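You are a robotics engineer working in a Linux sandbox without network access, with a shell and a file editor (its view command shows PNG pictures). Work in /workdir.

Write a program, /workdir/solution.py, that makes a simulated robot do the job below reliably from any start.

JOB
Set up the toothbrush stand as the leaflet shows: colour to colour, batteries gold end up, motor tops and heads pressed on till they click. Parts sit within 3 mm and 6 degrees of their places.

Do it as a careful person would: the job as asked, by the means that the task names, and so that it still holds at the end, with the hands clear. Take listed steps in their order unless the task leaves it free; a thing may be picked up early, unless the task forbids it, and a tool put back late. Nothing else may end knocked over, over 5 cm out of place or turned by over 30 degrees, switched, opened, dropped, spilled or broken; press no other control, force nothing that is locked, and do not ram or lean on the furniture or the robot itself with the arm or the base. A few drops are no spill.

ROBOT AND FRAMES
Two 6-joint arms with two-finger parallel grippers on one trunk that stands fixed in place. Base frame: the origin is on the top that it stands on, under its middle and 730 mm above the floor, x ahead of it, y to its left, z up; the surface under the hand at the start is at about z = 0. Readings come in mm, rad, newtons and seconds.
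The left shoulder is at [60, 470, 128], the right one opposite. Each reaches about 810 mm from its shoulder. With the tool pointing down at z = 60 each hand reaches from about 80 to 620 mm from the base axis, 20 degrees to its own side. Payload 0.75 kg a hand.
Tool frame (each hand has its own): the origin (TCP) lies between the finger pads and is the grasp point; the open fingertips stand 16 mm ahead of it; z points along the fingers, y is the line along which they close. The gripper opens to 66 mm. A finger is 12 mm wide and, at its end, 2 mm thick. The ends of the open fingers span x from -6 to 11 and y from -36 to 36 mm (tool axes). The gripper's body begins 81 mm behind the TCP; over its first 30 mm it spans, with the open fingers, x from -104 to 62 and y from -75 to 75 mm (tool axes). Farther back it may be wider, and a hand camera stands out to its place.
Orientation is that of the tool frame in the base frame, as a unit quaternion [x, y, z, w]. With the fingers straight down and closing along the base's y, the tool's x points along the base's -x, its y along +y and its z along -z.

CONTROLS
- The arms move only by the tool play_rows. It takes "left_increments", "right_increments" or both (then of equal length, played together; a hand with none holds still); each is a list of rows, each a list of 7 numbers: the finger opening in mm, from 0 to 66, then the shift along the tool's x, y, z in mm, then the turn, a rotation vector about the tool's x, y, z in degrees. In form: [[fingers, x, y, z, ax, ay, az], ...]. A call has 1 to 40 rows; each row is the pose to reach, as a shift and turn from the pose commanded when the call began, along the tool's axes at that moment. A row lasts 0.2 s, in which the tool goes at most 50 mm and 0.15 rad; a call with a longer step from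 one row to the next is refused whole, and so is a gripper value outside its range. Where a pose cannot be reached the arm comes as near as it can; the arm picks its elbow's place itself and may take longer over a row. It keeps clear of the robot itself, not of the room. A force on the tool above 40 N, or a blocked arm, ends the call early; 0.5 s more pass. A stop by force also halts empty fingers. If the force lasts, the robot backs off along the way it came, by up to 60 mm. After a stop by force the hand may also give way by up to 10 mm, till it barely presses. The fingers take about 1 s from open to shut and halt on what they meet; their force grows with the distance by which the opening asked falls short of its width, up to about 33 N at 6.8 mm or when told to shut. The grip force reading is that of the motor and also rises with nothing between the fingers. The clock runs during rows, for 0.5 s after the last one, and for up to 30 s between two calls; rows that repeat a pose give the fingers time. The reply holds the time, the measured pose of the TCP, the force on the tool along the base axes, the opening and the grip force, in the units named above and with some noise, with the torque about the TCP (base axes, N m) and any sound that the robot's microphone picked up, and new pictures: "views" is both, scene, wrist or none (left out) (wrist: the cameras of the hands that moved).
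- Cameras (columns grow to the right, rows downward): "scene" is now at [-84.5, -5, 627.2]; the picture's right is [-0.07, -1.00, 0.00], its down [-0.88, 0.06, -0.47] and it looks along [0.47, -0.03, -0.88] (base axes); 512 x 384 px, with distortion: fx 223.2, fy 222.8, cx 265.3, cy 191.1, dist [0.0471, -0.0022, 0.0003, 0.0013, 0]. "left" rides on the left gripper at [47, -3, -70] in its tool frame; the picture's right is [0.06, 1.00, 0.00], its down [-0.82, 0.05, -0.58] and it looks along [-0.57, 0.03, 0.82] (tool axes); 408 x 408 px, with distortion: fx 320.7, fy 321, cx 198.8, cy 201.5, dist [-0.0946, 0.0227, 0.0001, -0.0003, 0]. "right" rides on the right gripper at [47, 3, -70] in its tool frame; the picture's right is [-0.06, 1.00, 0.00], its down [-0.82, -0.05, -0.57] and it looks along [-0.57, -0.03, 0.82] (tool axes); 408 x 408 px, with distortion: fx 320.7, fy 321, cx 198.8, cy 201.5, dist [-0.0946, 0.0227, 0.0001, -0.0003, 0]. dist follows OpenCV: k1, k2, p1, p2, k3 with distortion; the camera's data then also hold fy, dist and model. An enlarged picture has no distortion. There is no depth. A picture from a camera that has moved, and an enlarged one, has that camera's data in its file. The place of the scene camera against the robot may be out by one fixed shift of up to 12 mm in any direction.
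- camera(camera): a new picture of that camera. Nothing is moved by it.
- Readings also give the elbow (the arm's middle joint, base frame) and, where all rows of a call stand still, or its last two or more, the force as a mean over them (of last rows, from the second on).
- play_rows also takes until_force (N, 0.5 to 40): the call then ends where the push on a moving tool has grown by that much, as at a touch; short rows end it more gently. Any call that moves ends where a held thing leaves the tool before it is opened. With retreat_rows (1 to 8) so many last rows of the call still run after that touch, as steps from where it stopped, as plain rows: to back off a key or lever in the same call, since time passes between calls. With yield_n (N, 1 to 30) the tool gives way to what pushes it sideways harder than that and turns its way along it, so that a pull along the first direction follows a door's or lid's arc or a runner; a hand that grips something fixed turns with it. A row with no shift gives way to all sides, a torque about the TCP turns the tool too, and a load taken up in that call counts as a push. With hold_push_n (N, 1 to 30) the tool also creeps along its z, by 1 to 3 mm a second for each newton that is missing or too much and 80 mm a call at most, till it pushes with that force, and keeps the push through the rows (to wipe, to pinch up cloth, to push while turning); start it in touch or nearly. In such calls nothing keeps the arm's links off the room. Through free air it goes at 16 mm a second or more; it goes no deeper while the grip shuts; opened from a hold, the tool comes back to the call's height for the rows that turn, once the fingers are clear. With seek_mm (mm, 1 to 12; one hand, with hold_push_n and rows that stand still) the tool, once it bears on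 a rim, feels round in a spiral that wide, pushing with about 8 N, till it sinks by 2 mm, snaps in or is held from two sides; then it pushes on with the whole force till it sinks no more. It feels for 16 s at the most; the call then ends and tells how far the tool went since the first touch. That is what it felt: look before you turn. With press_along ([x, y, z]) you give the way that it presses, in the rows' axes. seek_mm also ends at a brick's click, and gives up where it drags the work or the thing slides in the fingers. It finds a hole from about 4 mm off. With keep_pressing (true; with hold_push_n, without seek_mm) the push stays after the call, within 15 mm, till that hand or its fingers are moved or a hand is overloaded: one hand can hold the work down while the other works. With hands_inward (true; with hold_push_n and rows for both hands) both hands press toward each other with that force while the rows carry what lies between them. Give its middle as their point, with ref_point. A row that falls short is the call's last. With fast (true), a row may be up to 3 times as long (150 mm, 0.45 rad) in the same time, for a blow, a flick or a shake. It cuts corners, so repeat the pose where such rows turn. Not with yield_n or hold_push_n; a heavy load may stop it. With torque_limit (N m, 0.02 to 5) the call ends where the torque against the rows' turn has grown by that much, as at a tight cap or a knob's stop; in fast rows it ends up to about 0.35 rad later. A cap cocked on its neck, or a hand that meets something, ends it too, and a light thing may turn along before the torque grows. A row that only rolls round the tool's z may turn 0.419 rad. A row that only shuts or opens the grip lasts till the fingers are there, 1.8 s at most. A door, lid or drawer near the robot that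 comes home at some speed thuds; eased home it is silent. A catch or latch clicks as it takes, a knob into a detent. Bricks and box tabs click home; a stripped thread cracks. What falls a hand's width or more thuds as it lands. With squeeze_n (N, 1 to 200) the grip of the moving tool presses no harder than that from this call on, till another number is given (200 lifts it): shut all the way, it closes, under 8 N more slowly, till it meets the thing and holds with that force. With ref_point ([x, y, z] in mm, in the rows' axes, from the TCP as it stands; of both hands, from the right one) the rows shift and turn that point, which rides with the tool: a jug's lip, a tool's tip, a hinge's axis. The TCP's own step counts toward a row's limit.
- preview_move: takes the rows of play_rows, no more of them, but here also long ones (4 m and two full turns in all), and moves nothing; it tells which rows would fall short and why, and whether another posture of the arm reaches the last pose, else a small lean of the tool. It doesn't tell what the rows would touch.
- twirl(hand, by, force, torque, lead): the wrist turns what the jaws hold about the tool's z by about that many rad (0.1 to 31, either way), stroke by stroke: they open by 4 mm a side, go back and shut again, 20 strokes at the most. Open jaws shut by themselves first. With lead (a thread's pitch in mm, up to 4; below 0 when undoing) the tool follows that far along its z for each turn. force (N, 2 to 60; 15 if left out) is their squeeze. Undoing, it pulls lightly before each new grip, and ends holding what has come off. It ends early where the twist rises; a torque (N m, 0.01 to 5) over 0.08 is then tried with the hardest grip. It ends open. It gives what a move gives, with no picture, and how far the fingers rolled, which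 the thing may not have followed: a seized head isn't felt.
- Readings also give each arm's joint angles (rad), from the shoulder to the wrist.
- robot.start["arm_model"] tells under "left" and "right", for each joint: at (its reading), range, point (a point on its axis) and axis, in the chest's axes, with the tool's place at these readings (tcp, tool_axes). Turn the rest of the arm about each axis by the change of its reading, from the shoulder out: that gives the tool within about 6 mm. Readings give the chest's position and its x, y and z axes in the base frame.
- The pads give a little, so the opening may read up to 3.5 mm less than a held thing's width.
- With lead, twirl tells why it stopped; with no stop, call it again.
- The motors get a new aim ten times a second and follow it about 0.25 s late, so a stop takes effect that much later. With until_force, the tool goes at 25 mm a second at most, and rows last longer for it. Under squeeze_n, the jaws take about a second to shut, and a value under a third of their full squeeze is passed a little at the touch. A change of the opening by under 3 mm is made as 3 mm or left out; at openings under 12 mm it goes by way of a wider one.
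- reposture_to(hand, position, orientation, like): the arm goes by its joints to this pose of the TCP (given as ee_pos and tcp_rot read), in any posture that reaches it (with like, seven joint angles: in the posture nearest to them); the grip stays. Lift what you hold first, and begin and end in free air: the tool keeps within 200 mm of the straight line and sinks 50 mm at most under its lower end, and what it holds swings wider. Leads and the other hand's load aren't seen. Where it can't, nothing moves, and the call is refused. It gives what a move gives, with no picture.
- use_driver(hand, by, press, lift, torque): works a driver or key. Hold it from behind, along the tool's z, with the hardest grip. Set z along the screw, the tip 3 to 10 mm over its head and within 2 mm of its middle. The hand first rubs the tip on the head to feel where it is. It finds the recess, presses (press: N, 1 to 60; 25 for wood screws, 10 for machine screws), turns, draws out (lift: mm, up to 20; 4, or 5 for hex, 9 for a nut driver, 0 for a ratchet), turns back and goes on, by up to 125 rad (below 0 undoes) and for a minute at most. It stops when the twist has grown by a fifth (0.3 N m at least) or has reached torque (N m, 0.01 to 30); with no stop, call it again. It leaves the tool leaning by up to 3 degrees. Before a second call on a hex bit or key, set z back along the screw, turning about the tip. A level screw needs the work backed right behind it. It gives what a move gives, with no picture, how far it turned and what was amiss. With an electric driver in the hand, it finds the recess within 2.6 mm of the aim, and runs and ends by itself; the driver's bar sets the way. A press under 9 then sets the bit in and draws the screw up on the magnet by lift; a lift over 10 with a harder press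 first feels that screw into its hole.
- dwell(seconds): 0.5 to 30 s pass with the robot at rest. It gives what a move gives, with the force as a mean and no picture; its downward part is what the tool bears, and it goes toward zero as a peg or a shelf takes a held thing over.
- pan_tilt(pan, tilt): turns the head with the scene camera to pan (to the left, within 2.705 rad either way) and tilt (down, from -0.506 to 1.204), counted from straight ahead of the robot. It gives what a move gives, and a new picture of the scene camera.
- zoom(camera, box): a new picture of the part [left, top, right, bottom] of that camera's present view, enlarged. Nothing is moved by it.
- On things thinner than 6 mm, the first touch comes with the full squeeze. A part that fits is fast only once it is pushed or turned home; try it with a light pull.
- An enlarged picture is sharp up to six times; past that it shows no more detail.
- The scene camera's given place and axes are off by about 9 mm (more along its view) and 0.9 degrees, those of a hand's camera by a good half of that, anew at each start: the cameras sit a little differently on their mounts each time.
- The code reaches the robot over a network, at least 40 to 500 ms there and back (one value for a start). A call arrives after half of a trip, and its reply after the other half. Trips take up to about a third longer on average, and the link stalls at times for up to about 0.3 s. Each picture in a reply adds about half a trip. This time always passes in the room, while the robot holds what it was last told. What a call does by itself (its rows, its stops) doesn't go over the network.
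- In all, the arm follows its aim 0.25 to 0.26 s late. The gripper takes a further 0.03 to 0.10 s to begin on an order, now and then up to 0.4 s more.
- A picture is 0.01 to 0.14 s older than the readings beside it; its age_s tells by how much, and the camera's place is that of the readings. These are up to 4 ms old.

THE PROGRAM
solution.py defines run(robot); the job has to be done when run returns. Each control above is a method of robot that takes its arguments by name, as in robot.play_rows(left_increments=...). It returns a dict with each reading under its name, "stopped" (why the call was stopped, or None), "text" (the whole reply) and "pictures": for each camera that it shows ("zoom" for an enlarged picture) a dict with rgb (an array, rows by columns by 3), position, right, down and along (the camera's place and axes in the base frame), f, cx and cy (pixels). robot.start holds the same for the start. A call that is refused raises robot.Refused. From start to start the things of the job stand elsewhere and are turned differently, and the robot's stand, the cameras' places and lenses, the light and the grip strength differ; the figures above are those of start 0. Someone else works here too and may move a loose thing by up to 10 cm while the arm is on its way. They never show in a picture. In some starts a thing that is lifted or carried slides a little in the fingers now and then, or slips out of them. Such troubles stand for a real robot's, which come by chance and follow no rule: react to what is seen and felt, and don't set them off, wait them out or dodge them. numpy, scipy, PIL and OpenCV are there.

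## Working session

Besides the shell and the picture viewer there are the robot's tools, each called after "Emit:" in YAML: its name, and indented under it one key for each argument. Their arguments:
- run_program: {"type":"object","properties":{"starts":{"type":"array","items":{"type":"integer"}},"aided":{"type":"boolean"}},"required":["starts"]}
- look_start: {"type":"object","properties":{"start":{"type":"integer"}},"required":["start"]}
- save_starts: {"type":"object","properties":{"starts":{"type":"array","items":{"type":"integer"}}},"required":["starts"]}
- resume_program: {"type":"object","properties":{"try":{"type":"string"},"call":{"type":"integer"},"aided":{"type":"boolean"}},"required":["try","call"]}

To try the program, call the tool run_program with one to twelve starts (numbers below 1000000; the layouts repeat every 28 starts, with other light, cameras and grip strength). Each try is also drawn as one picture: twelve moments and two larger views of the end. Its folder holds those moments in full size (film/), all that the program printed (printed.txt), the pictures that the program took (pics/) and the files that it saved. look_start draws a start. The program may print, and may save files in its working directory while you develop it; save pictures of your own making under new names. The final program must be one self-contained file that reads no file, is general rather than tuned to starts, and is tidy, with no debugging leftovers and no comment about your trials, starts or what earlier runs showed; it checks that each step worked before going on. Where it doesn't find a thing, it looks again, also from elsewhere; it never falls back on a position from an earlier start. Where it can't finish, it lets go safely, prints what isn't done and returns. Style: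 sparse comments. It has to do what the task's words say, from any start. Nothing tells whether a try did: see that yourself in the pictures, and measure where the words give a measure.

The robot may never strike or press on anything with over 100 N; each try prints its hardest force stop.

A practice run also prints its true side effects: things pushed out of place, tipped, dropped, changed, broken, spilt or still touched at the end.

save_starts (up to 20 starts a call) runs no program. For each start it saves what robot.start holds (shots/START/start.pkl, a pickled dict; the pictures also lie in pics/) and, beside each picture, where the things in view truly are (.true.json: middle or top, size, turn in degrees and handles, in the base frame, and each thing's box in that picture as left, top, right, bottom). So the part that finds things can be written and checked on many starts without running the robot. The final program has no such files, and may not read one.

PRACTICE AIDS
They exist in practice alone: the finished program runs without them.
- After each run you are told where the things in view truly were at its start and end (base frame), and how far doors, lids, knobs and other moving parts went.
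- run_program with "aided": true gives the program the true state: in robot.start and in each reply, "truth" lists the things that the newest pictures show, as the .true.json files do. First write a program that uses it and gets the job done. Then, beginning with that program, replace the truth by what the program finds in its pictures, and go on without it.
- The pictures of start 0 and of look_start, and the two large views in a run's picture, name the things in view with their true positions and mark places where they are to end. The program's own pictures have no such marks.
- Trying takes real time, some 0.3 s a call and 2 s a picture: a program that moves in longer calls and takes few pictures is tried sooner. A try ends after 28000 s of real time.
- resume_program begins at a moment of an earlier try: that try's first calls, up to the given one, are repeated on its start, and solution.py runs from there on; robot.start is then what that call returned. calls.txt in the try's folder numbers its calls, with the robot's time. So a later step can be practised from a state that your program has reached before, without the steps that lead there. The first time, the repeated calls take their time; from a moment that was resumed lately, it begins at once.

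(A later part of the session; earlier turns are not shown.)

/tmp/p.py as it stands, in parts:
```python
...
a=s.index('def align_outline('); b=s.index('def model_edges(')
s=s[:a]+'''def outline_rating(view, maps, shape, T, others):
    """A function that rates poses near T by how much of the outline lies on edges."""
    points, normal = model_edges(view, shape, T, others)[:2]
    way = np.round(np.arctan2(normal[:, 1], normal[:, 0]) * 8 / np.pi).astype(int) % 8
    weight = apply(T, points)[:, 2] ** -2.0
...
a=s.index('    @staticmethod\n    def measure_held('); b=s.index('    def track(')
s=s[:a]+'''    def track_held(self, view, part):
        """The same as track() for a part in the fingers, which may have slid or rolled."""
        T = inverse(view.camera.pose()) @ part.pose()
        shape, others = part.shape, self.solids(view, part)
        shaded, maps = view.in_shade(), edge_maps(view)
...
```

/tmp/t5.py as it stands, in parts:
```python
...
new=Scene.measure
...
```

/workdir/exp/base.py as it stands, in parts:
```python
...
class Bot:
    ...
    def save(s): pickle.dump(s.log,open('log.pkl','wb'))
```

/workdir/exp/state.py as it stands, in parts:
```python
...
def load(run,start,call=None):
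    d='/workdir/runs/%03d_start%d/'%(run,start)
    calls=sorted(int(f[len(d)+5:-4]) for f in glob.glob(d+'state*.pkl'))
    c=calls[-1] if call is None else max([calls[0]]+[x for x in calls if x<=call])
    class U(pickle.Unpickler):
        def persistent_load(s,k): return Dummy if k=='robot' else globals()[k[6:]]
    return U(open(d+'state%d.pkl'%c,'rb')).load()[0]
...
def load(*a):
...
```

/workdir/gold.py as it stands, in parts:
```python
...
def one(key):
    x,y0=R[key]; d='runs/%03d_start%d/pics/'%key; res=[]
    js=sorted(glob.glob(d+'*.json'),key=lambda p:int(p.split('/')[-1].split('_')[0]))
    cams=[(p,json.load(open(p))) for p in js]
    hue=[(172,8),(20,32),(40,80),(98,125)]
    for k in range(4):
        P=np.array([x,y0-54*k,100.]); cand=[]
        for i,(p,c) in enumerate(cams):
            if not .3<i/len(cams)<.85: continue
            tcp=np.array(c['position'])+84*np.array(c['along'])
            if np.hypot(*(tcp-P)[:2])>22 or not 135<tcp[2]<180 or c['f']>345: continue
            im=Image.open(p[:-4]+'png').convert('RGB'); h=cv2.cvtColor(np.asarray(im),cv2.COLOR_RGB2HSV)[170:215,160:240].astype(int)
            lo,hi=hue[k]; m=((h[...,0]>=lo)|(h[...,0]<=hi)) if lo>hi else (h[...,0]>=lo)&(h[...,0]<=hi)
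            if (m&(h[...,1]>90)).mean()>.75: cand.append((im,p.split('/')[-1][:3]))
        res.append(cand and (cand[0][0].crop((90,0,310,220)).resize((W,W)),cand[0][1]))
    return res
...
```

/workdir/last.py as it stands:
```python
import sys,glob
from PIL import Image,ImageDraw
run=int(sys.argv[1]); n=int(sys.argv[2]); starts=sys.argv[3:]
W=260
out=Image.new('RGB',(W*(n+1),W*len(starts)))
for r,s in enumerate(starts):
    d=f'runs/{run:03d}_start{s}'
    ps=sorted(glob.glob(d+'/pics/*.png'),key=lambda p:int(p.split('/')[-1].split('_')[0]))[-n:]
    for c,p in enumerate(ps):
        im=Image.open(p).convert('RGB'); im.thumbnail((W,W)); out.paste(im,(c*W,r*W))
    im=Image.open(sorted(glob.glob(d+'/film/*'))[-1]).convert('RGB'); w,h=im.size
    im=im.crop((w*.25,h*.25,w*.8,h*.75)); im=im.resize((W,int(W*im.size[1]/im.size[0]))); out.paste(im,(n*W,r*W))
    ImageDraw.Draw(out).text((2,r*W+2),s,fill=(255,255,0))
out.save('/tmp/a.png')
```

View /tmp/a.png

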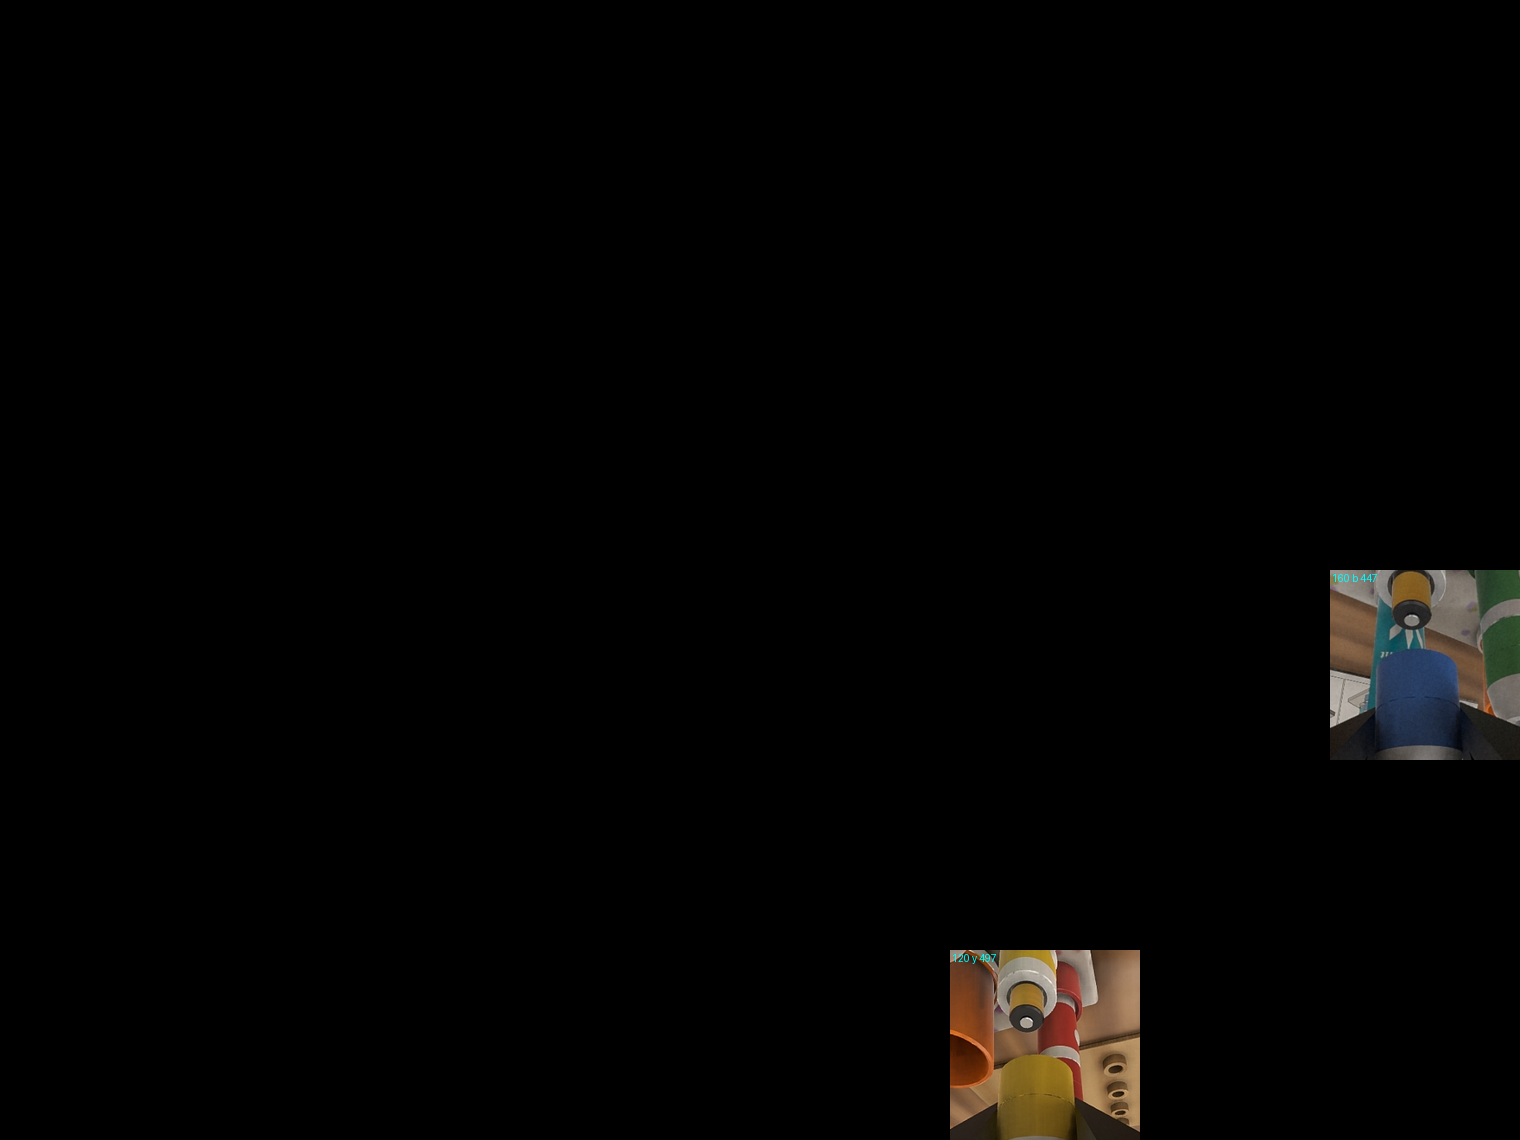

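```bash
cd /workdir && sed -i 's/\[170:215,160:240\]/[125:160,175:225]/; s/mean()>.75/mean()>.6/; s/crop((90,0,310,220))/crop((100,0,300,200))/' gold.py && python3 gold.py
```

```text
(no output)
```

View /tmp/a.png

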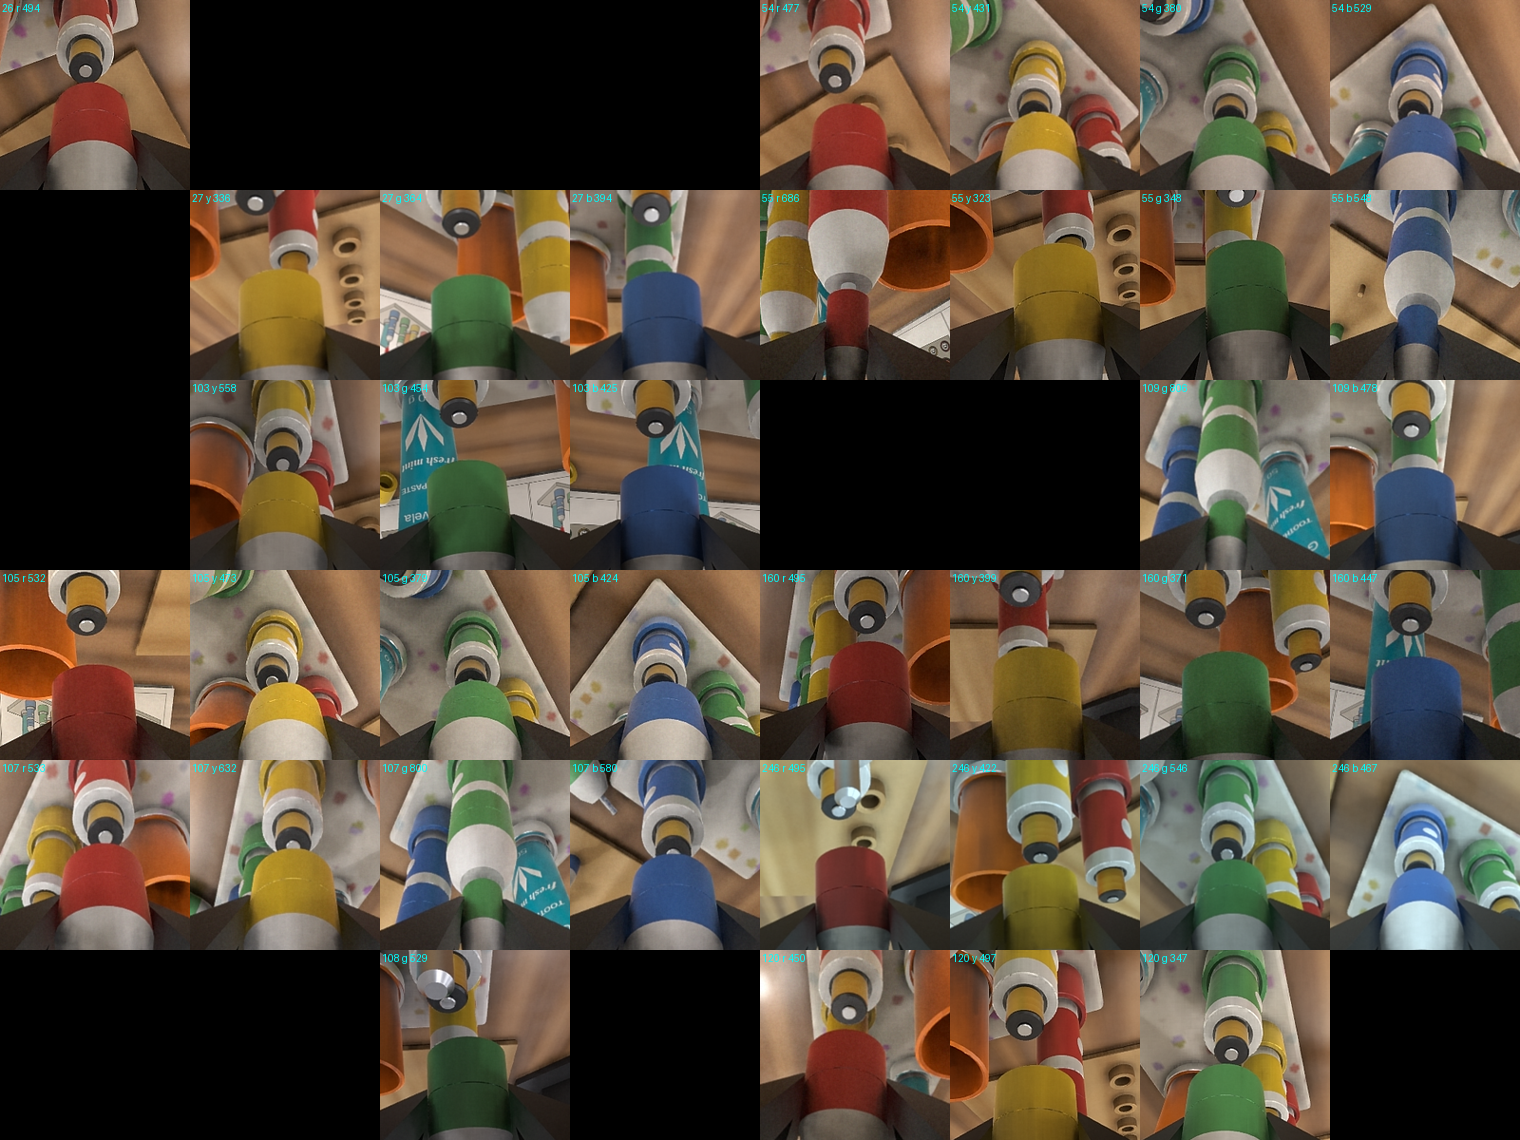

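```bash
cd /workdir && cat > gold2.py <<'E'
import glob,json,numpy as np
from PIL import Image,ImageDraw
W=170
rows=[((60,26),241,7),((60,26),241,-101),((60,103),291,111),((61,109),291,157),((61,55),291,211)]
out=Image.new('RGB',(W*9,W*len(rows)))
for r,(key,x,y) in enumerate(rows):
    js=sorted(glob.glob('runs/%03d_start%d/pics/*.json'%key),key=lambda p:int(p.split('/')[-1].split('_')[0])); c0=[]
    for i,p in enumerate(js):
        c=json.load(open(p)); tcp=np.array(c['position'])+84*np.array(c['along'])
        if .28<i/len(js)<.75 and np.hypot(tcp[0]-x,tcp[1]-y)<25 and 100<tcp[2]<185 and c['f']<345: c0.append(p)
    for k,p in enumerate(c0[:9]):
        out.paste(Image.open(p[:-4]+'png').convert('RGB').crop((70,0,330,260)).resize((W,W)),(k*W,r*W)); ImageDraw.Draw(out).text((k*W+2,r*W+2),f'{key[1]} {p.split("/")[-1][:3]}',fill=(0,255,255))
out.save('/tmp/a.png')
E
python3 gold2.py; md5sum solution.py runs/060_start26/solution.py runs/061_start120/solution.py; grep -v '#D$' src/09_job.py | sed -n 420,800p
```

```text
5153c2886b4c9fc67c85ee61db91edab  solution.py
5153c2886b4c9fc67c85ee61db91edab  runs/060_start26/solution.py
5153c2886b4c9fc67c85ee61db91edab  runs/061_start120/solution.py
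            return
        freeing = len(part.shunned) % 4 > 1  # after two failures, it is first moved elsewhere

        def plan():
            nonlocal freeing
            for freeing in (freeing, not freeing):
                found = self.planner.plan_freeing(part) if freeing \
                    else self.planner.plan(part, self.seat(part)[1], aside or not part.faced)
                if np.isfinite(found[0]):
                    break
            return found

        hand, onward = self.grasp(part, plan)
        hand.drive(hand.line(moved(hand.pose(), EZ * 40)), 0.4)
        self.confirm(hand, part, 1.3)
        if freeing:
            self.put_down(hand)
            part.shunned.clear()
            return
        poses, left = onward
        left[:len(TURNS)] += insertion_cost(part, inverse(part.local))
        k = self.choose(hand, poses, left)
        if k < len(TURNS):
            self.insert(hand, TURNS[k])
        else:
            self.set_down(hand, poses[k])

    def set_down(self, hand, place):
        """Lets the held part go at a free place, which is shunned from then on if that fails."""
        part = hand.held
        self.planner.shunned.append(place[:3, 3])
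        self.lower(hand, lambda: place, 0)
        self.release(hand, None)
        self.planner.shunned.pop()
        self.confirm(hand, part)

    def insert(self, hand, turned):
        """Puts the held part in its seat. A head is only perched there, to be checked first."""
        part = hand.held
        part.offered = True
        if part.kind == "head":
            turned = flat(0, 0, self.head_aim(part))
        self.lower(hand, lambda: self.seat(part)[1] @ turned, ENTRY[part.kind])
        if part.kind == "top":
            self.press(hand)
        if part.kind in ("tube", "handle"):
            self.reviewed = None
        self.leave(hand)

    def head_aim(self, head):
        """The turn that lines a head up with its handle, less the roll that pressing gives it."""
        handle = self.part("handle", head.colour)
        roll = PRESS_ROLL * np.sign(handle.pose()[1, 3])
        return np.clip(0.7 * self.offset(handle)[3], -3 * DEG, 3 * DEG) - roll

    def fasten(self, head):
        """Lines a perched head up and, unless that took a large turn, presses it on."""
        hand, stroke = self.grasp_to_turn(head, self.head_aim(head) - self.offset(head)[3])
        start = head.pose()
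        if abs(stroke) > DEG:  # borne down on, the handle does not turn along
            for angle in np.linspace(0, stroke, 2 + int(abs(stroke) / 0.15)):
                tool = start @ flat(0, 0, angle) @ inverse(head.local)
                hand.push(hand.solve(tool), start[:3, 3], 4)
        if abs(stroke) < (6 + head.turns / 2) * DEG:
            self.press(hand)
        self.leave(hand)

    def leave(self, hand):
        """Lets the held part go in its seat, and sees whether it is there."""
        part = hand.held
        self.scene.stand.loosen(spread([0.4, 0.4, 0], [0, 0, 0.2]))
        if part.kind in SEAT_Z:
            self.part("handle", part.colour).loosen(spread(0, [0, 0, 6]))
        self.release(hand, self.seat(part)[0])
        if part.clicked or self.is_perched(part):
            self.settle_in(part)
        seen = self.look(hand, part)
        if part.clicked:
            return
        if not seen or not (self.is_home(part) or self.is_perched(part)):
            part.loosen(*part.slip())
            if not (self.inspect(part) or seen):
                self.lose(part)
                raise Trouble("the " + part.name + " is not to be seen")
        if self.is_perched(part):
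            self.doubt_turn(part, 6)
            self.inspect(part)
        elif self.is_home(part):
            self.settle_in(part)
        else:
            part.hang_on(None)
            raise Trouble("the " + part.name + " is not home")

    def settle_in(self, part):
        """Takes in that the part is in its seat or perched on it, which leaves it little play."""
        base, seat = self.seat(part)
        part.hang_on(base)
        T = inverse(base.pose()) @ seat @ flat(0, 0, yaw_of(inverse(seat) @ part.pose()))
        fast = part.clicked or part.kind not in SNAPPING
        play = 0.3 if part.clicked else PLAY[part.kind]
        H = np.eye(6)[:5] / spread([play / 2, play / 2, 0.3 if fast else 30], play)[:5, None]
        self.belief.fuse(base, part, T, H, np.zeros(5), np.eye(5))
        part.state = "set" if fast else "loose"

    def turns_of(self, part):
        """How a part and the head that is fixed on it are turned from the front."""
        heads = [p for p in self.riders(part) if p.kind == "head" and p.state == "set"
                 and self.reviewed == "end" and self.belief.doubt(part, p)[5, 5] < (2.5 * DEG) ** 2]
        return [self.offset(p)[3] for p in [part] + heads]

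    def grasp_to_turn(self, part, angle):
        """Grips a part in its seat. Returns the hand and the angle that one stroke allows."""
        stroke = np.clip(angle, -40 * DEG, 40 * DEG)
        hand, _ = self.grasp(part, lambda: self.planner.plan_twist(part, flat(0, 0, stroke)))
        return hand, stroke

    def straighten(self, part):
        """Turns a part on the stand, with the parts that ride on it, to face the front."""
        turns = self.turns_of(part)
        hand, stroke = self.grasp_to_turn(part, -(max(turns) + min(turns)) / 2)
        goal, reviewed, self.reviewed = part.pose() @ flat(0, 0, stroke), self.reviewed, None
        for _ in range(3):
            if abs(difference(goal, part.pose())[5]) > 0.7 * DEG:
                hand.drive(hand.line(goal @ inverse(part.local)), 0.2, free=False)
        self.release(hand, self.scene.stand)
        self.settle_in(part)
        self.doubt_turn(part, 2)
        self.inspect(part)
        self.reviewed = reviewed

    def put_down(self, hand):
        """Sets the held part down at a free place: upright, lying, or else as it hangs."""
        part = hand.held
        R = part.pose()[:3, :3]
        hanging = pose(R, -EZ * (part.shape.corners @ R[2]).min())
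        poses = np.array([(pose(p=spot) @ TURNS, [lying(part, T, spot) for T in TURNS],
                           moved(TURNS @ hanging, spot))
                          for spot in self.planner.spots(part, part.pose())]).reshape(-1, 4, 4)
        left = np.resize(np.repeat([0.0, 4.0, 8.0], len(TURNS)), len(poses))
        self.set_down(hand, poses[self.choose(hand, poses, left)])

    def recover(self):
        """After a trouble: gets the hand empty and free, and takes stock."""
        hand = self.busy
        if hand:
            part = hand.held
            if part and (part.clicked or self.riders(part) or self.is_perched(part)):
                self.release(hand, self.seat(part)[0])
                if self.offset(part)[0] < 10:
                    self.settle_in(part)
            hand.drive(hand.line(moved(hand.pose(), EZ * 45)), 0.4)
            if hand.held and hand.opening < min(hand.width / 2, 2):
                self.lose(part)
            elif hand.held:
                self.confirm(hand, part)
                self.put_down(hand)
        self.park()
        self.survey()

    # Deciding

    def is_due(self, part):
        """Whether all that has to be under the part is in place."""
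        below = [self.part(kind, part.colour) for kind in BELOW.get(part.kind, ())]
        return all(p and p.state == "set" for p in below)

    def due_parts(self):
        """The parts of the first step that is not done and can still be worked at."""
        cells = [p for p in self.scene.parts if p.kind == "battery"]
        filled = [p.colour for p in cells if p.state == "set"]
        empty = [c for c in COLOURS if c not in filled and self.part("handle", c).state == "set"]
        for cell in cells:
            if cell.state != "set":
                cell.colour = empty[0] if empty else None
        for kinds in STEPS:
            parts = [p for p in self.scene.parts if p.kind in kinds and p.state != "set"
                     and p.turns < MAX_TURNS and self.is_due(p)]
            if parts:
                return parts
        return []

    def askew(self):
        """A part on the stand that is known not to face the front."""
        for part in self.scene.parts:
            if part.kind in ("handle", "tube") and part.state == "set" and part.turns < MAX_TURNS:
                turns = self.turns_of(part)
                if np.abs(turns).max() > 3.8 * DEG and abs(max(turns) + min(turns)) > 3 * DEG \
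                        and self.knows_turn(part, 1.7 * DEG):
                    return part
        return None

    def movable(self, but):
        return [p for p in self.scene.parts
                if p is not but and p.state == "loose" and p.turns < MAX_TURNS]

    def in_the_way(self, part):
        """A loose part that blocks the part's seat."""
        goal = self.seat(part)[1]
        column = apply(goal, np.vstack([part.shape.skin[0][::3] + EZ * z for z in (0, 30)]))
        for other in self.movable(part):
            if other.distance(column).min() < 4:
                return other
        return None

    def neighbour_to_move(self, part):
        """A loose part that keeps the hands off the part or its seat."""
        goal, middle = self.seat(part)[1], point(part.pose(), part.shape.middle)
        gaps = {p: p.distance(np.array([middle, goal[:3, 3]])).min() for p in self.movable(part)}
        near = sorted((p for p in gaps if gaps[p] < 110), key=gaps.get)
        for group in [[p] for p in near] + [near] * bool(near):
            if np.isfinite(self.planner.plan(part, goal, ignore=group)[0]):
                for other in group:
                    if np.isfinite(self.planner.plan(other, self.seat(other)[1], True)[0]):
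                        return other
        return None

    def step(self):
        """Does the next thing that is to be done. False if there is none."""
        for part in self.scene.parts:
            if part.state == "lost" and not (part.turns or part.sought):
                part.sought = True
                self.seek(part)  # at once, or a hand might run into it
                return True
        parts = self.due_parts()
        stage = parts[0].kind if parts else "end"
        if stage in ("head", "end") and stage != self.reviewed:
            self.park()
            self.survey()
            self.review()
            self.reviewed = stage
            return True
        part = self.askew() if stage == self.reviewed else None
        if part:
            part.turns += 2
            self.straighten(part)
        elif any(p.state == "loose" for p in parts):
            costs = {p: 0 for p in parts if self.is_perched(p)} \
                or {p: self.planner.plan(p, self.seat(p)[1])[0]
                    for p in parts if p.state == "loose"}
            part = min(costs, key=lambda p: (bool(self.in_the_way(p)), costs[p], p.turns))
            part.turns += 1
            other = self.in_the_way(part) or np.isinf(costs[part]) and self.neighbour_to_move(part)
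            if other:
                other.turns += 1
            self.bring(other or part, bool(other))
        elif parts:
            parts[0].turns += 1
            self.park()
            self.survey()
            if parts[0].state == "lost" and not self.seek(parts[0]):
                parts[0].turns += MAX_TURNS // 2
        return bool(part or parts)

    def prepare(self):
        for hand in self.hands:
            hand.drive(hand.line(hand.park))
        for _ in range(3):
            self.survey()
            if all(thing.state != "lost" for thing in self.scene.fixtures):
                break
        if self.scene.stand.state == "lost" and not self.seek(self.scene.stand):
            raise Trouble("the stand is not to be found")
        for hand in self.hands:
            self.calibrate(hand)

    def work(self):
        troubles, upset = 0, False
        while troubles < 40:
            try:
                if upset:
                    self.recover()
                upset, self.trying = False, None
                if not self.step():
                    return
            except (Trouble, ValueError) as trouble:
                if self.trying and not upset:
                    self.trying[0].shunned.append(self.trying[1])
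                troubles, upset = troubles + 1, True

    def finish(self):
        """Lets go of what is still held, gets the hands clear and tells what is left undone."""
        for _ in range(3):
            try:
                if self.busy and self.busy.held:
                    self.recover()
                self.park()
                break
            except Trouble:
                self.back_off(self.busy)
        for part in self.scene.parts:
            if part.state != "set":
                print("Not done: the", part.name, "is not in its place.")
            elif abs(self.offset(part)[3]) > 6 * DEG:
                print("Not done: the", part.name, "does not face the front.")

    def back_off(self, hand):
        """Lowers what the hand holds onto whatever is below, lets go of it and rises."""
        with contextlib.suppress(Trouble):
            if hand.held:
                height = apply(hand.held.pose(), hand.held.shape.corners)[:, 2].min()
                hand.feel_down(height)
        with contextlib.suppress(Trouble):
            if hand.held:
                self.release(hand, None)
            hand.drive(hand.line(moved(hand.pose(), EZ * 60)), 0.4)


def run(robot):
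    job = Job(robot)
    try:
        job.prepare()
        job.work()
    except Exception as error:
        print("Giving up:", repr(error))
    job.finish()
```

View /tmp/a.png

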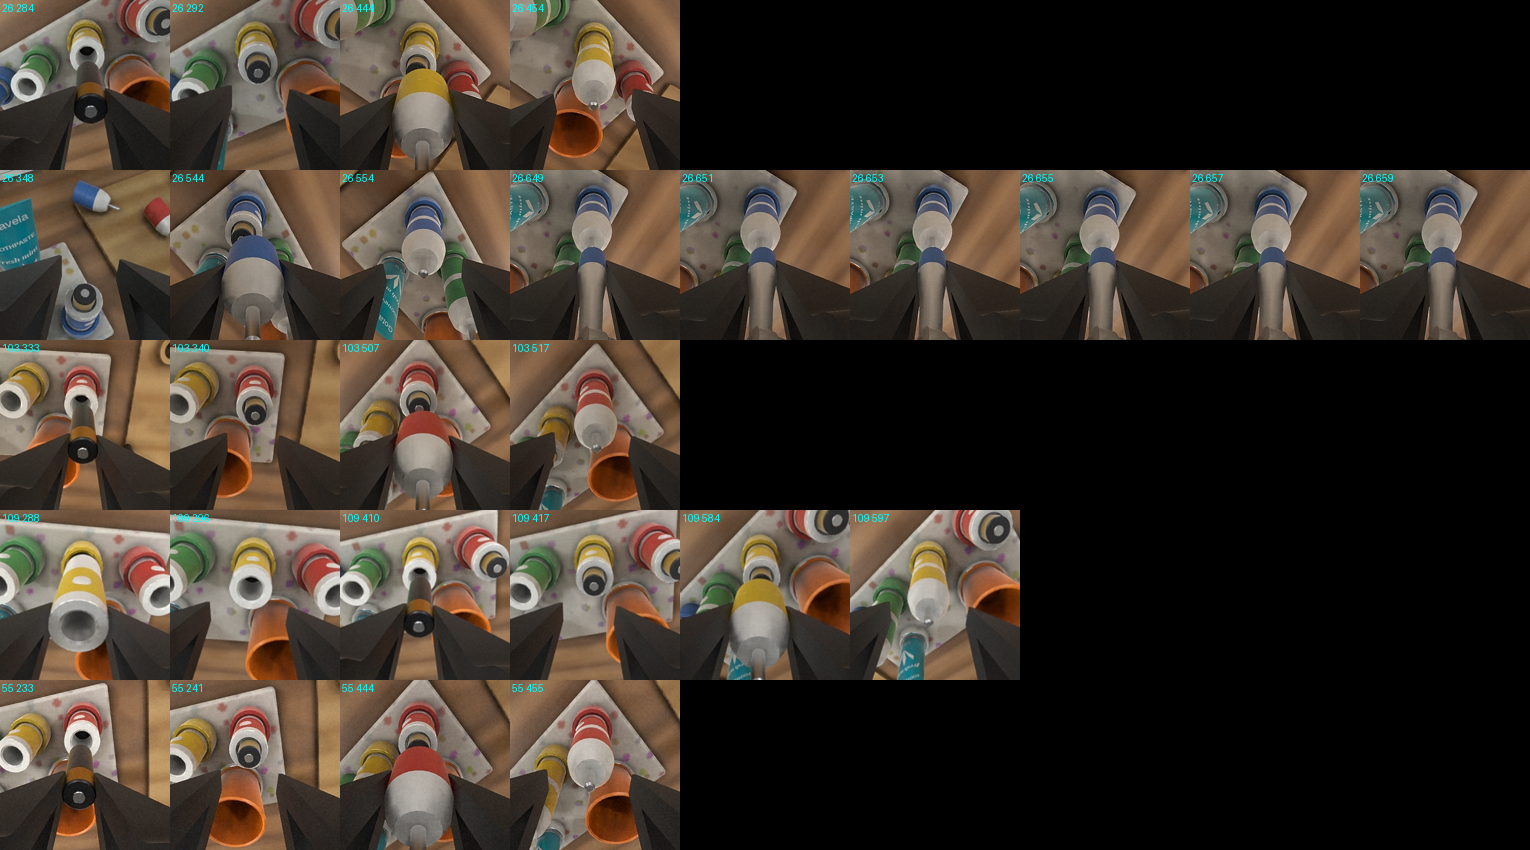

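```bash
cd /workdir && python3 last.py 61 5 54 55 109 160 246 120; python3 - <<'E'
import glob,json,numpy as np
from PIL import Image
W=390
out=Image.new('RGB',(W*4,W*2))
for r,(key,x,y) in enumerate([((61,109),291,157),((61,160),241,-1)]):
    js=sorted(glob.glob('runs/%03d_start%d/pics/*.json'%key),key=lambda p:int(p.split('/')[-1].split('_')[0])); c0=[]
    for p in js:
        c=json.load(open(p)); v=np.array([x,y,178.])-c['position']
        if c['f']>600 and np.linalg.norm(v)<300 and v@c['along']/np.linalg.norm(v)>.993: c0.append(p)
    for k,p in enumerate(c0[-4:]): out.paste(Image.open(p[:-4]+'png').convert('RGB').resize((W,W)),(k*W,r*W))
    print(c0[-4:])
out.save('/tmp/b.png')
E
```

```text
['runs/061_start109/pics/858_zoom.json', 'runs/061_start109/pics/954_zoom.json']
['runs/061_start160/pics/816_zoom.json']
```

View /tmp/a.png

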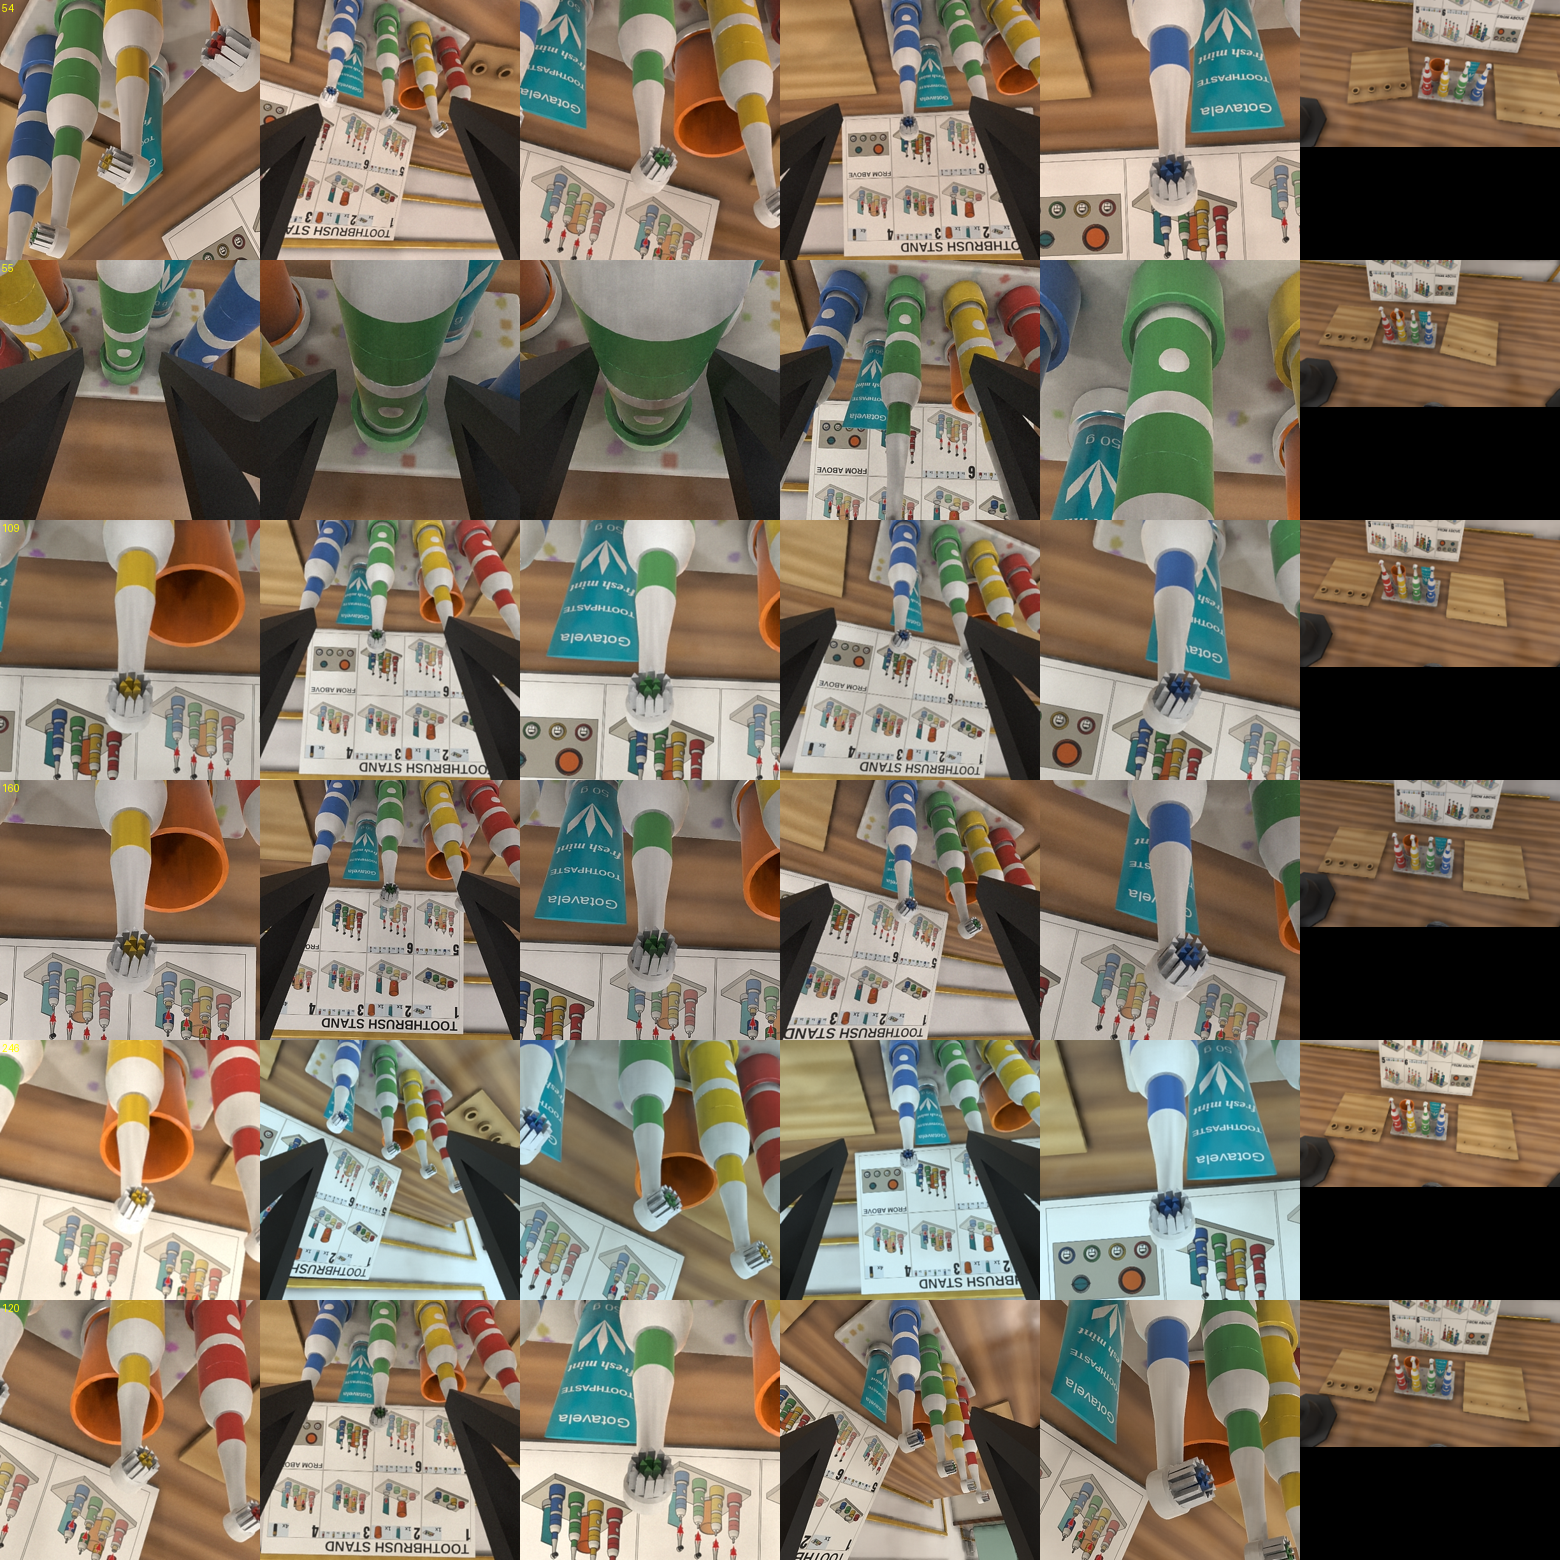

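View /tmp/b.png

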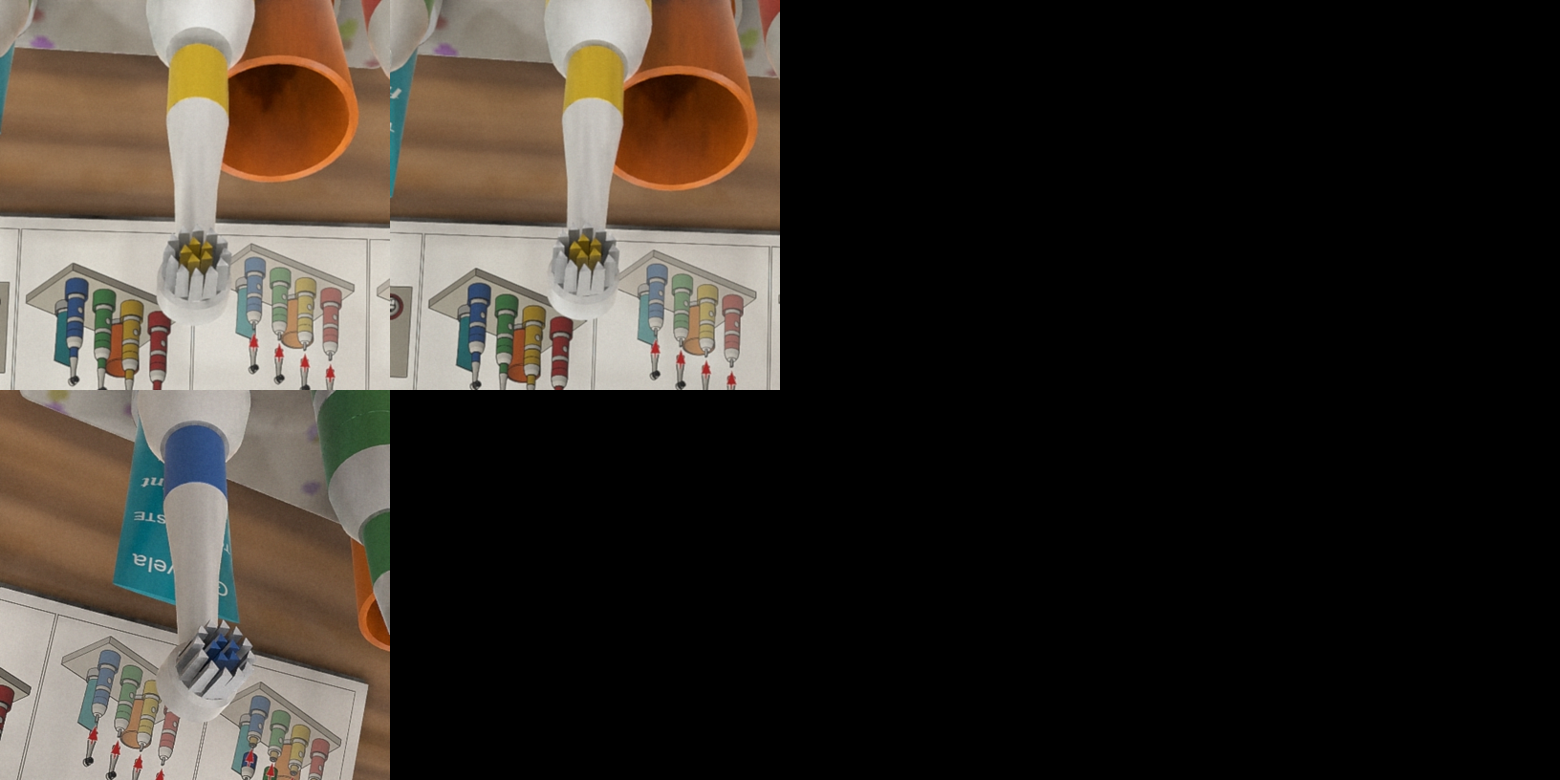

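```bash
cd /workdir && grep -n '#' solution.py | cut -c1-140; grep -n -i -E 'truth|trial|start [0-9]|open\(|import |print\(' solution.py; md5sum solution.py final_v1.py; echo; grep -h -c '' runs/06[01]_start*/printed.txt | tr '\n' ' '; echo; grep -v -E 's (zoom|play_rows|camera|pan_tilt|dwell)$' runs/06[01]_start*/calls.txt | head; for d in runs/05[89]_start*; do echo "$d: $(grep -E '! ' $d/dbg.txt | cut -c1-90 | tr '\n' '|')"; done
```

```text
97:# Solid models. A thing's z is its upright axis and its front is -x.
321:# Pictures. A colour is described by log(R/G), log(G/B) and the log of its brightness.
323:TINTS = [  # class, share of a usual picture, mean, standard deviations, their correlation
362:    if shade:  # under the hand, white and blue may look as dark as black
651:# The filter. Frames hang on each other, and each adds its errors to one covariance.
731:# Kinematics. Joints: waist, shoulder, elbow, forearm roll, wrist pitch, tool roll.
736:STRETCHED = 0.62  # with a straighter elbow than this, the force readings are of no use
739:LIMBS = {  # rough solids, by the frame of links() that they ride on
862:# The things on the table: finding them in a picture and following them.
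865:PAD = np.array([3.5, 0, 12])  # where the fingers pinch, in the tool frame
955:        self.own = [post(0, z, r, at=arm.mount[:2, 3]) for arm in arms  # the robot's feet and mast
1077:        if blur > 3:  # glare can lead the colours astray
1459:# Moving a hand and taking pictures.
1462:STIFFNESS = np.array([87, 265, 227, 45, 75, 25]) * 1000.0  # of the joints, in N mm per rad
1699:# Planning: grasps, places to set a part down on the way, and routes that keep clear.
1702:BODY = np.array(  # spheres (x, y, z, radius) round the rail, the cameras and the wrist
1708:GRASPS = {  # heights on the axis with their costs, how far the fingers pass the axis, squeeze
1845:        for block in self.scene.own:  # the robot keeps a margin of its own from its body
2128:# The job.
2137:PERCHING = (3, 5, 6.5, 7.5)  # pushes in N that stay short of the snap
2139:PRESS_ROLL = 1.5 * DEG  # of a head under the left hand; the right one rolls it the other way
2200:    # Looking
2362:    # Moving
2414:            if self.planner.hand_room(T, opening, [part]) < 2:  # the planned lean has room
2462:        keen = part.kind != "battery"  # its black end is hard to tell from the bore below
2526:        part.clicked |= bool(self.offset(part)[1] < 2.5)  # a click between two calls goes unheard
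2548:        freeing = len(part.shunned) % 4 > 1  # after two failures, it is first moved elsewhere
2606:        if abs(stroke) > DEG:  # borne down on, the handle does not turn along
2706:    # Deciding
2768:                self.seek(part)  # at once, or a hand might run into it
7:import contextlib
8:import copy
9:import functools
10:import itertools
12:import cv2
13:import numpy as np
14:from scipy.spatial import ConvexHull
15:from scipy.spatial.transform import Rotation
2838:                print("Not done: the", part.name, "is not in its place.")
2840:                print("Not done: the", part.name, "does not face the front.")
2860:        print("Giving up:", repr(error))
5153c2886b4c9fc67c85ee61db91edab  solution.py
5153c2886b4c9fc67c85ee61db91edab  final_v1.py

0 0 0 0 0 0 0 0 0 0 0 0 
runs/060_start103/calls.txt:2 2.3 s reposture_to
runs/060_start103/calls.txt:4 6.1 s reposture_to
runs/060_start103/calls.txt:138 255.8 s reposture_to
runs/060_start105/calls.txt:2 2.4 s reposture_to
runs/060_start105/calls.txt:4 6.2 s reposture_to
runs/060_start107/calls.txt:2 2.6 s reposture_to
runs/060_start107/calls.txt:4 6.0 s reposture_to
runs/060_start108/calls.txt:2 2.7 s reposture_to
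runs/060_start108/calls.txt:4 5.8 s reposture_to
runs/060_start26/calls.txt:2 2.2 s reposture_to
runs/058_start100: 
runs/058_start101: 
runs/058_start102: 
runs/058_start96: 
runs/058_start97: 
runs/058_start98: 
runs/059_start113: 
runs/059_start115: 
runs/059_start116: 
runs/059_start117: 
runs/059_start118: 
runs/059_start119: 
```

```bash
cd /workdir && for d in runs/05[89]_start*; do echo "$d: $(grep -i -E 'left the tool|thud|shifted in|slip|has gone|LOST' $d/dbg.txt | cut -c1-110 | head -6 | tr '\n' '|')"; done; grep -n -E '^\(?(25[5-9]|26[0-9]|27[0-9]|28[0-2])\b' runs/059_start115/dbg.txt | cut -c1-200 | head -30
```

```text
runs/058_start100: 
runs/058_start101: 274 LOST red top|
runs/058_start102: 
runs/058_start96: 
runs/058_start97: 
runs/058_start98: 
runs/059_start113: 
runs/059_start115: 262 STOPPED stopped in row 5 (left hand): the held thing left the tool; the commanded pose is now the measured|262 TROUBLE stopped in row 5 (left hand): the held thing left the tool; the commanded pose is now the measured|366 LOST yellow top|
runs/059_start116: 
runs/059_start117: 
runs/059_start118: 
runs/059_start119: 
212:257   v79 True d [ 0.2  0.1  0.2  0.1 -0.1 -0. ] cam 0.2 n1 
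213:260   v80 True d [-0.1 -0.1 -0.1  0.  -0.   0. ] cam 0.2 n1 
214:260 at grasp [-0.1  0.2 -1.4 -0.2 -0.2  0.1]
215:261 closed 12.8 want 14.0
216:262 STOPPED stopped in row 5 (left hand): the held thing left the tool; the commanded pose is now the measured one
217:262 TROUBLE stopped in row 5 (left hand): the held thing left the tool; the commanded pose is now the measured one
218:280    button yellow handle yaw -91.1 (-0.4) sigma 1.6 score 0.85 off 0
219:280    button green handle yaw -91.4 (-1.4) sigma 1.7 score 0.81 off 7
220:280    button red handle yaw -90.6 (-3.0) sigma 1.7 score 0.79 off -8
221:280    button blue handle yaw -91.6 (-0.2) sigma 1.5 score 0.96 off 14
222:280    button yellow handle yaw -90.7 (0.0) sigma 1.6 score 0.86 off 0
223:280    button green handle yaw -90.9 (-0.2) sigma 1.7 score 0.81 off 7
224:280    button red handle yaw -90.7 (-0.7) sigma 1.7 score 0.81 off -8
225:280    button blue handle yaw -91.1 (0.3) sigma 1.5 score 0.95 off 15
226:280 survey 81 missing []
227:280 ===== battery 411s
228:280 plan battery cost 3.6 left tilt 0 at 42 room 20.0
229:280    hover at 45
```

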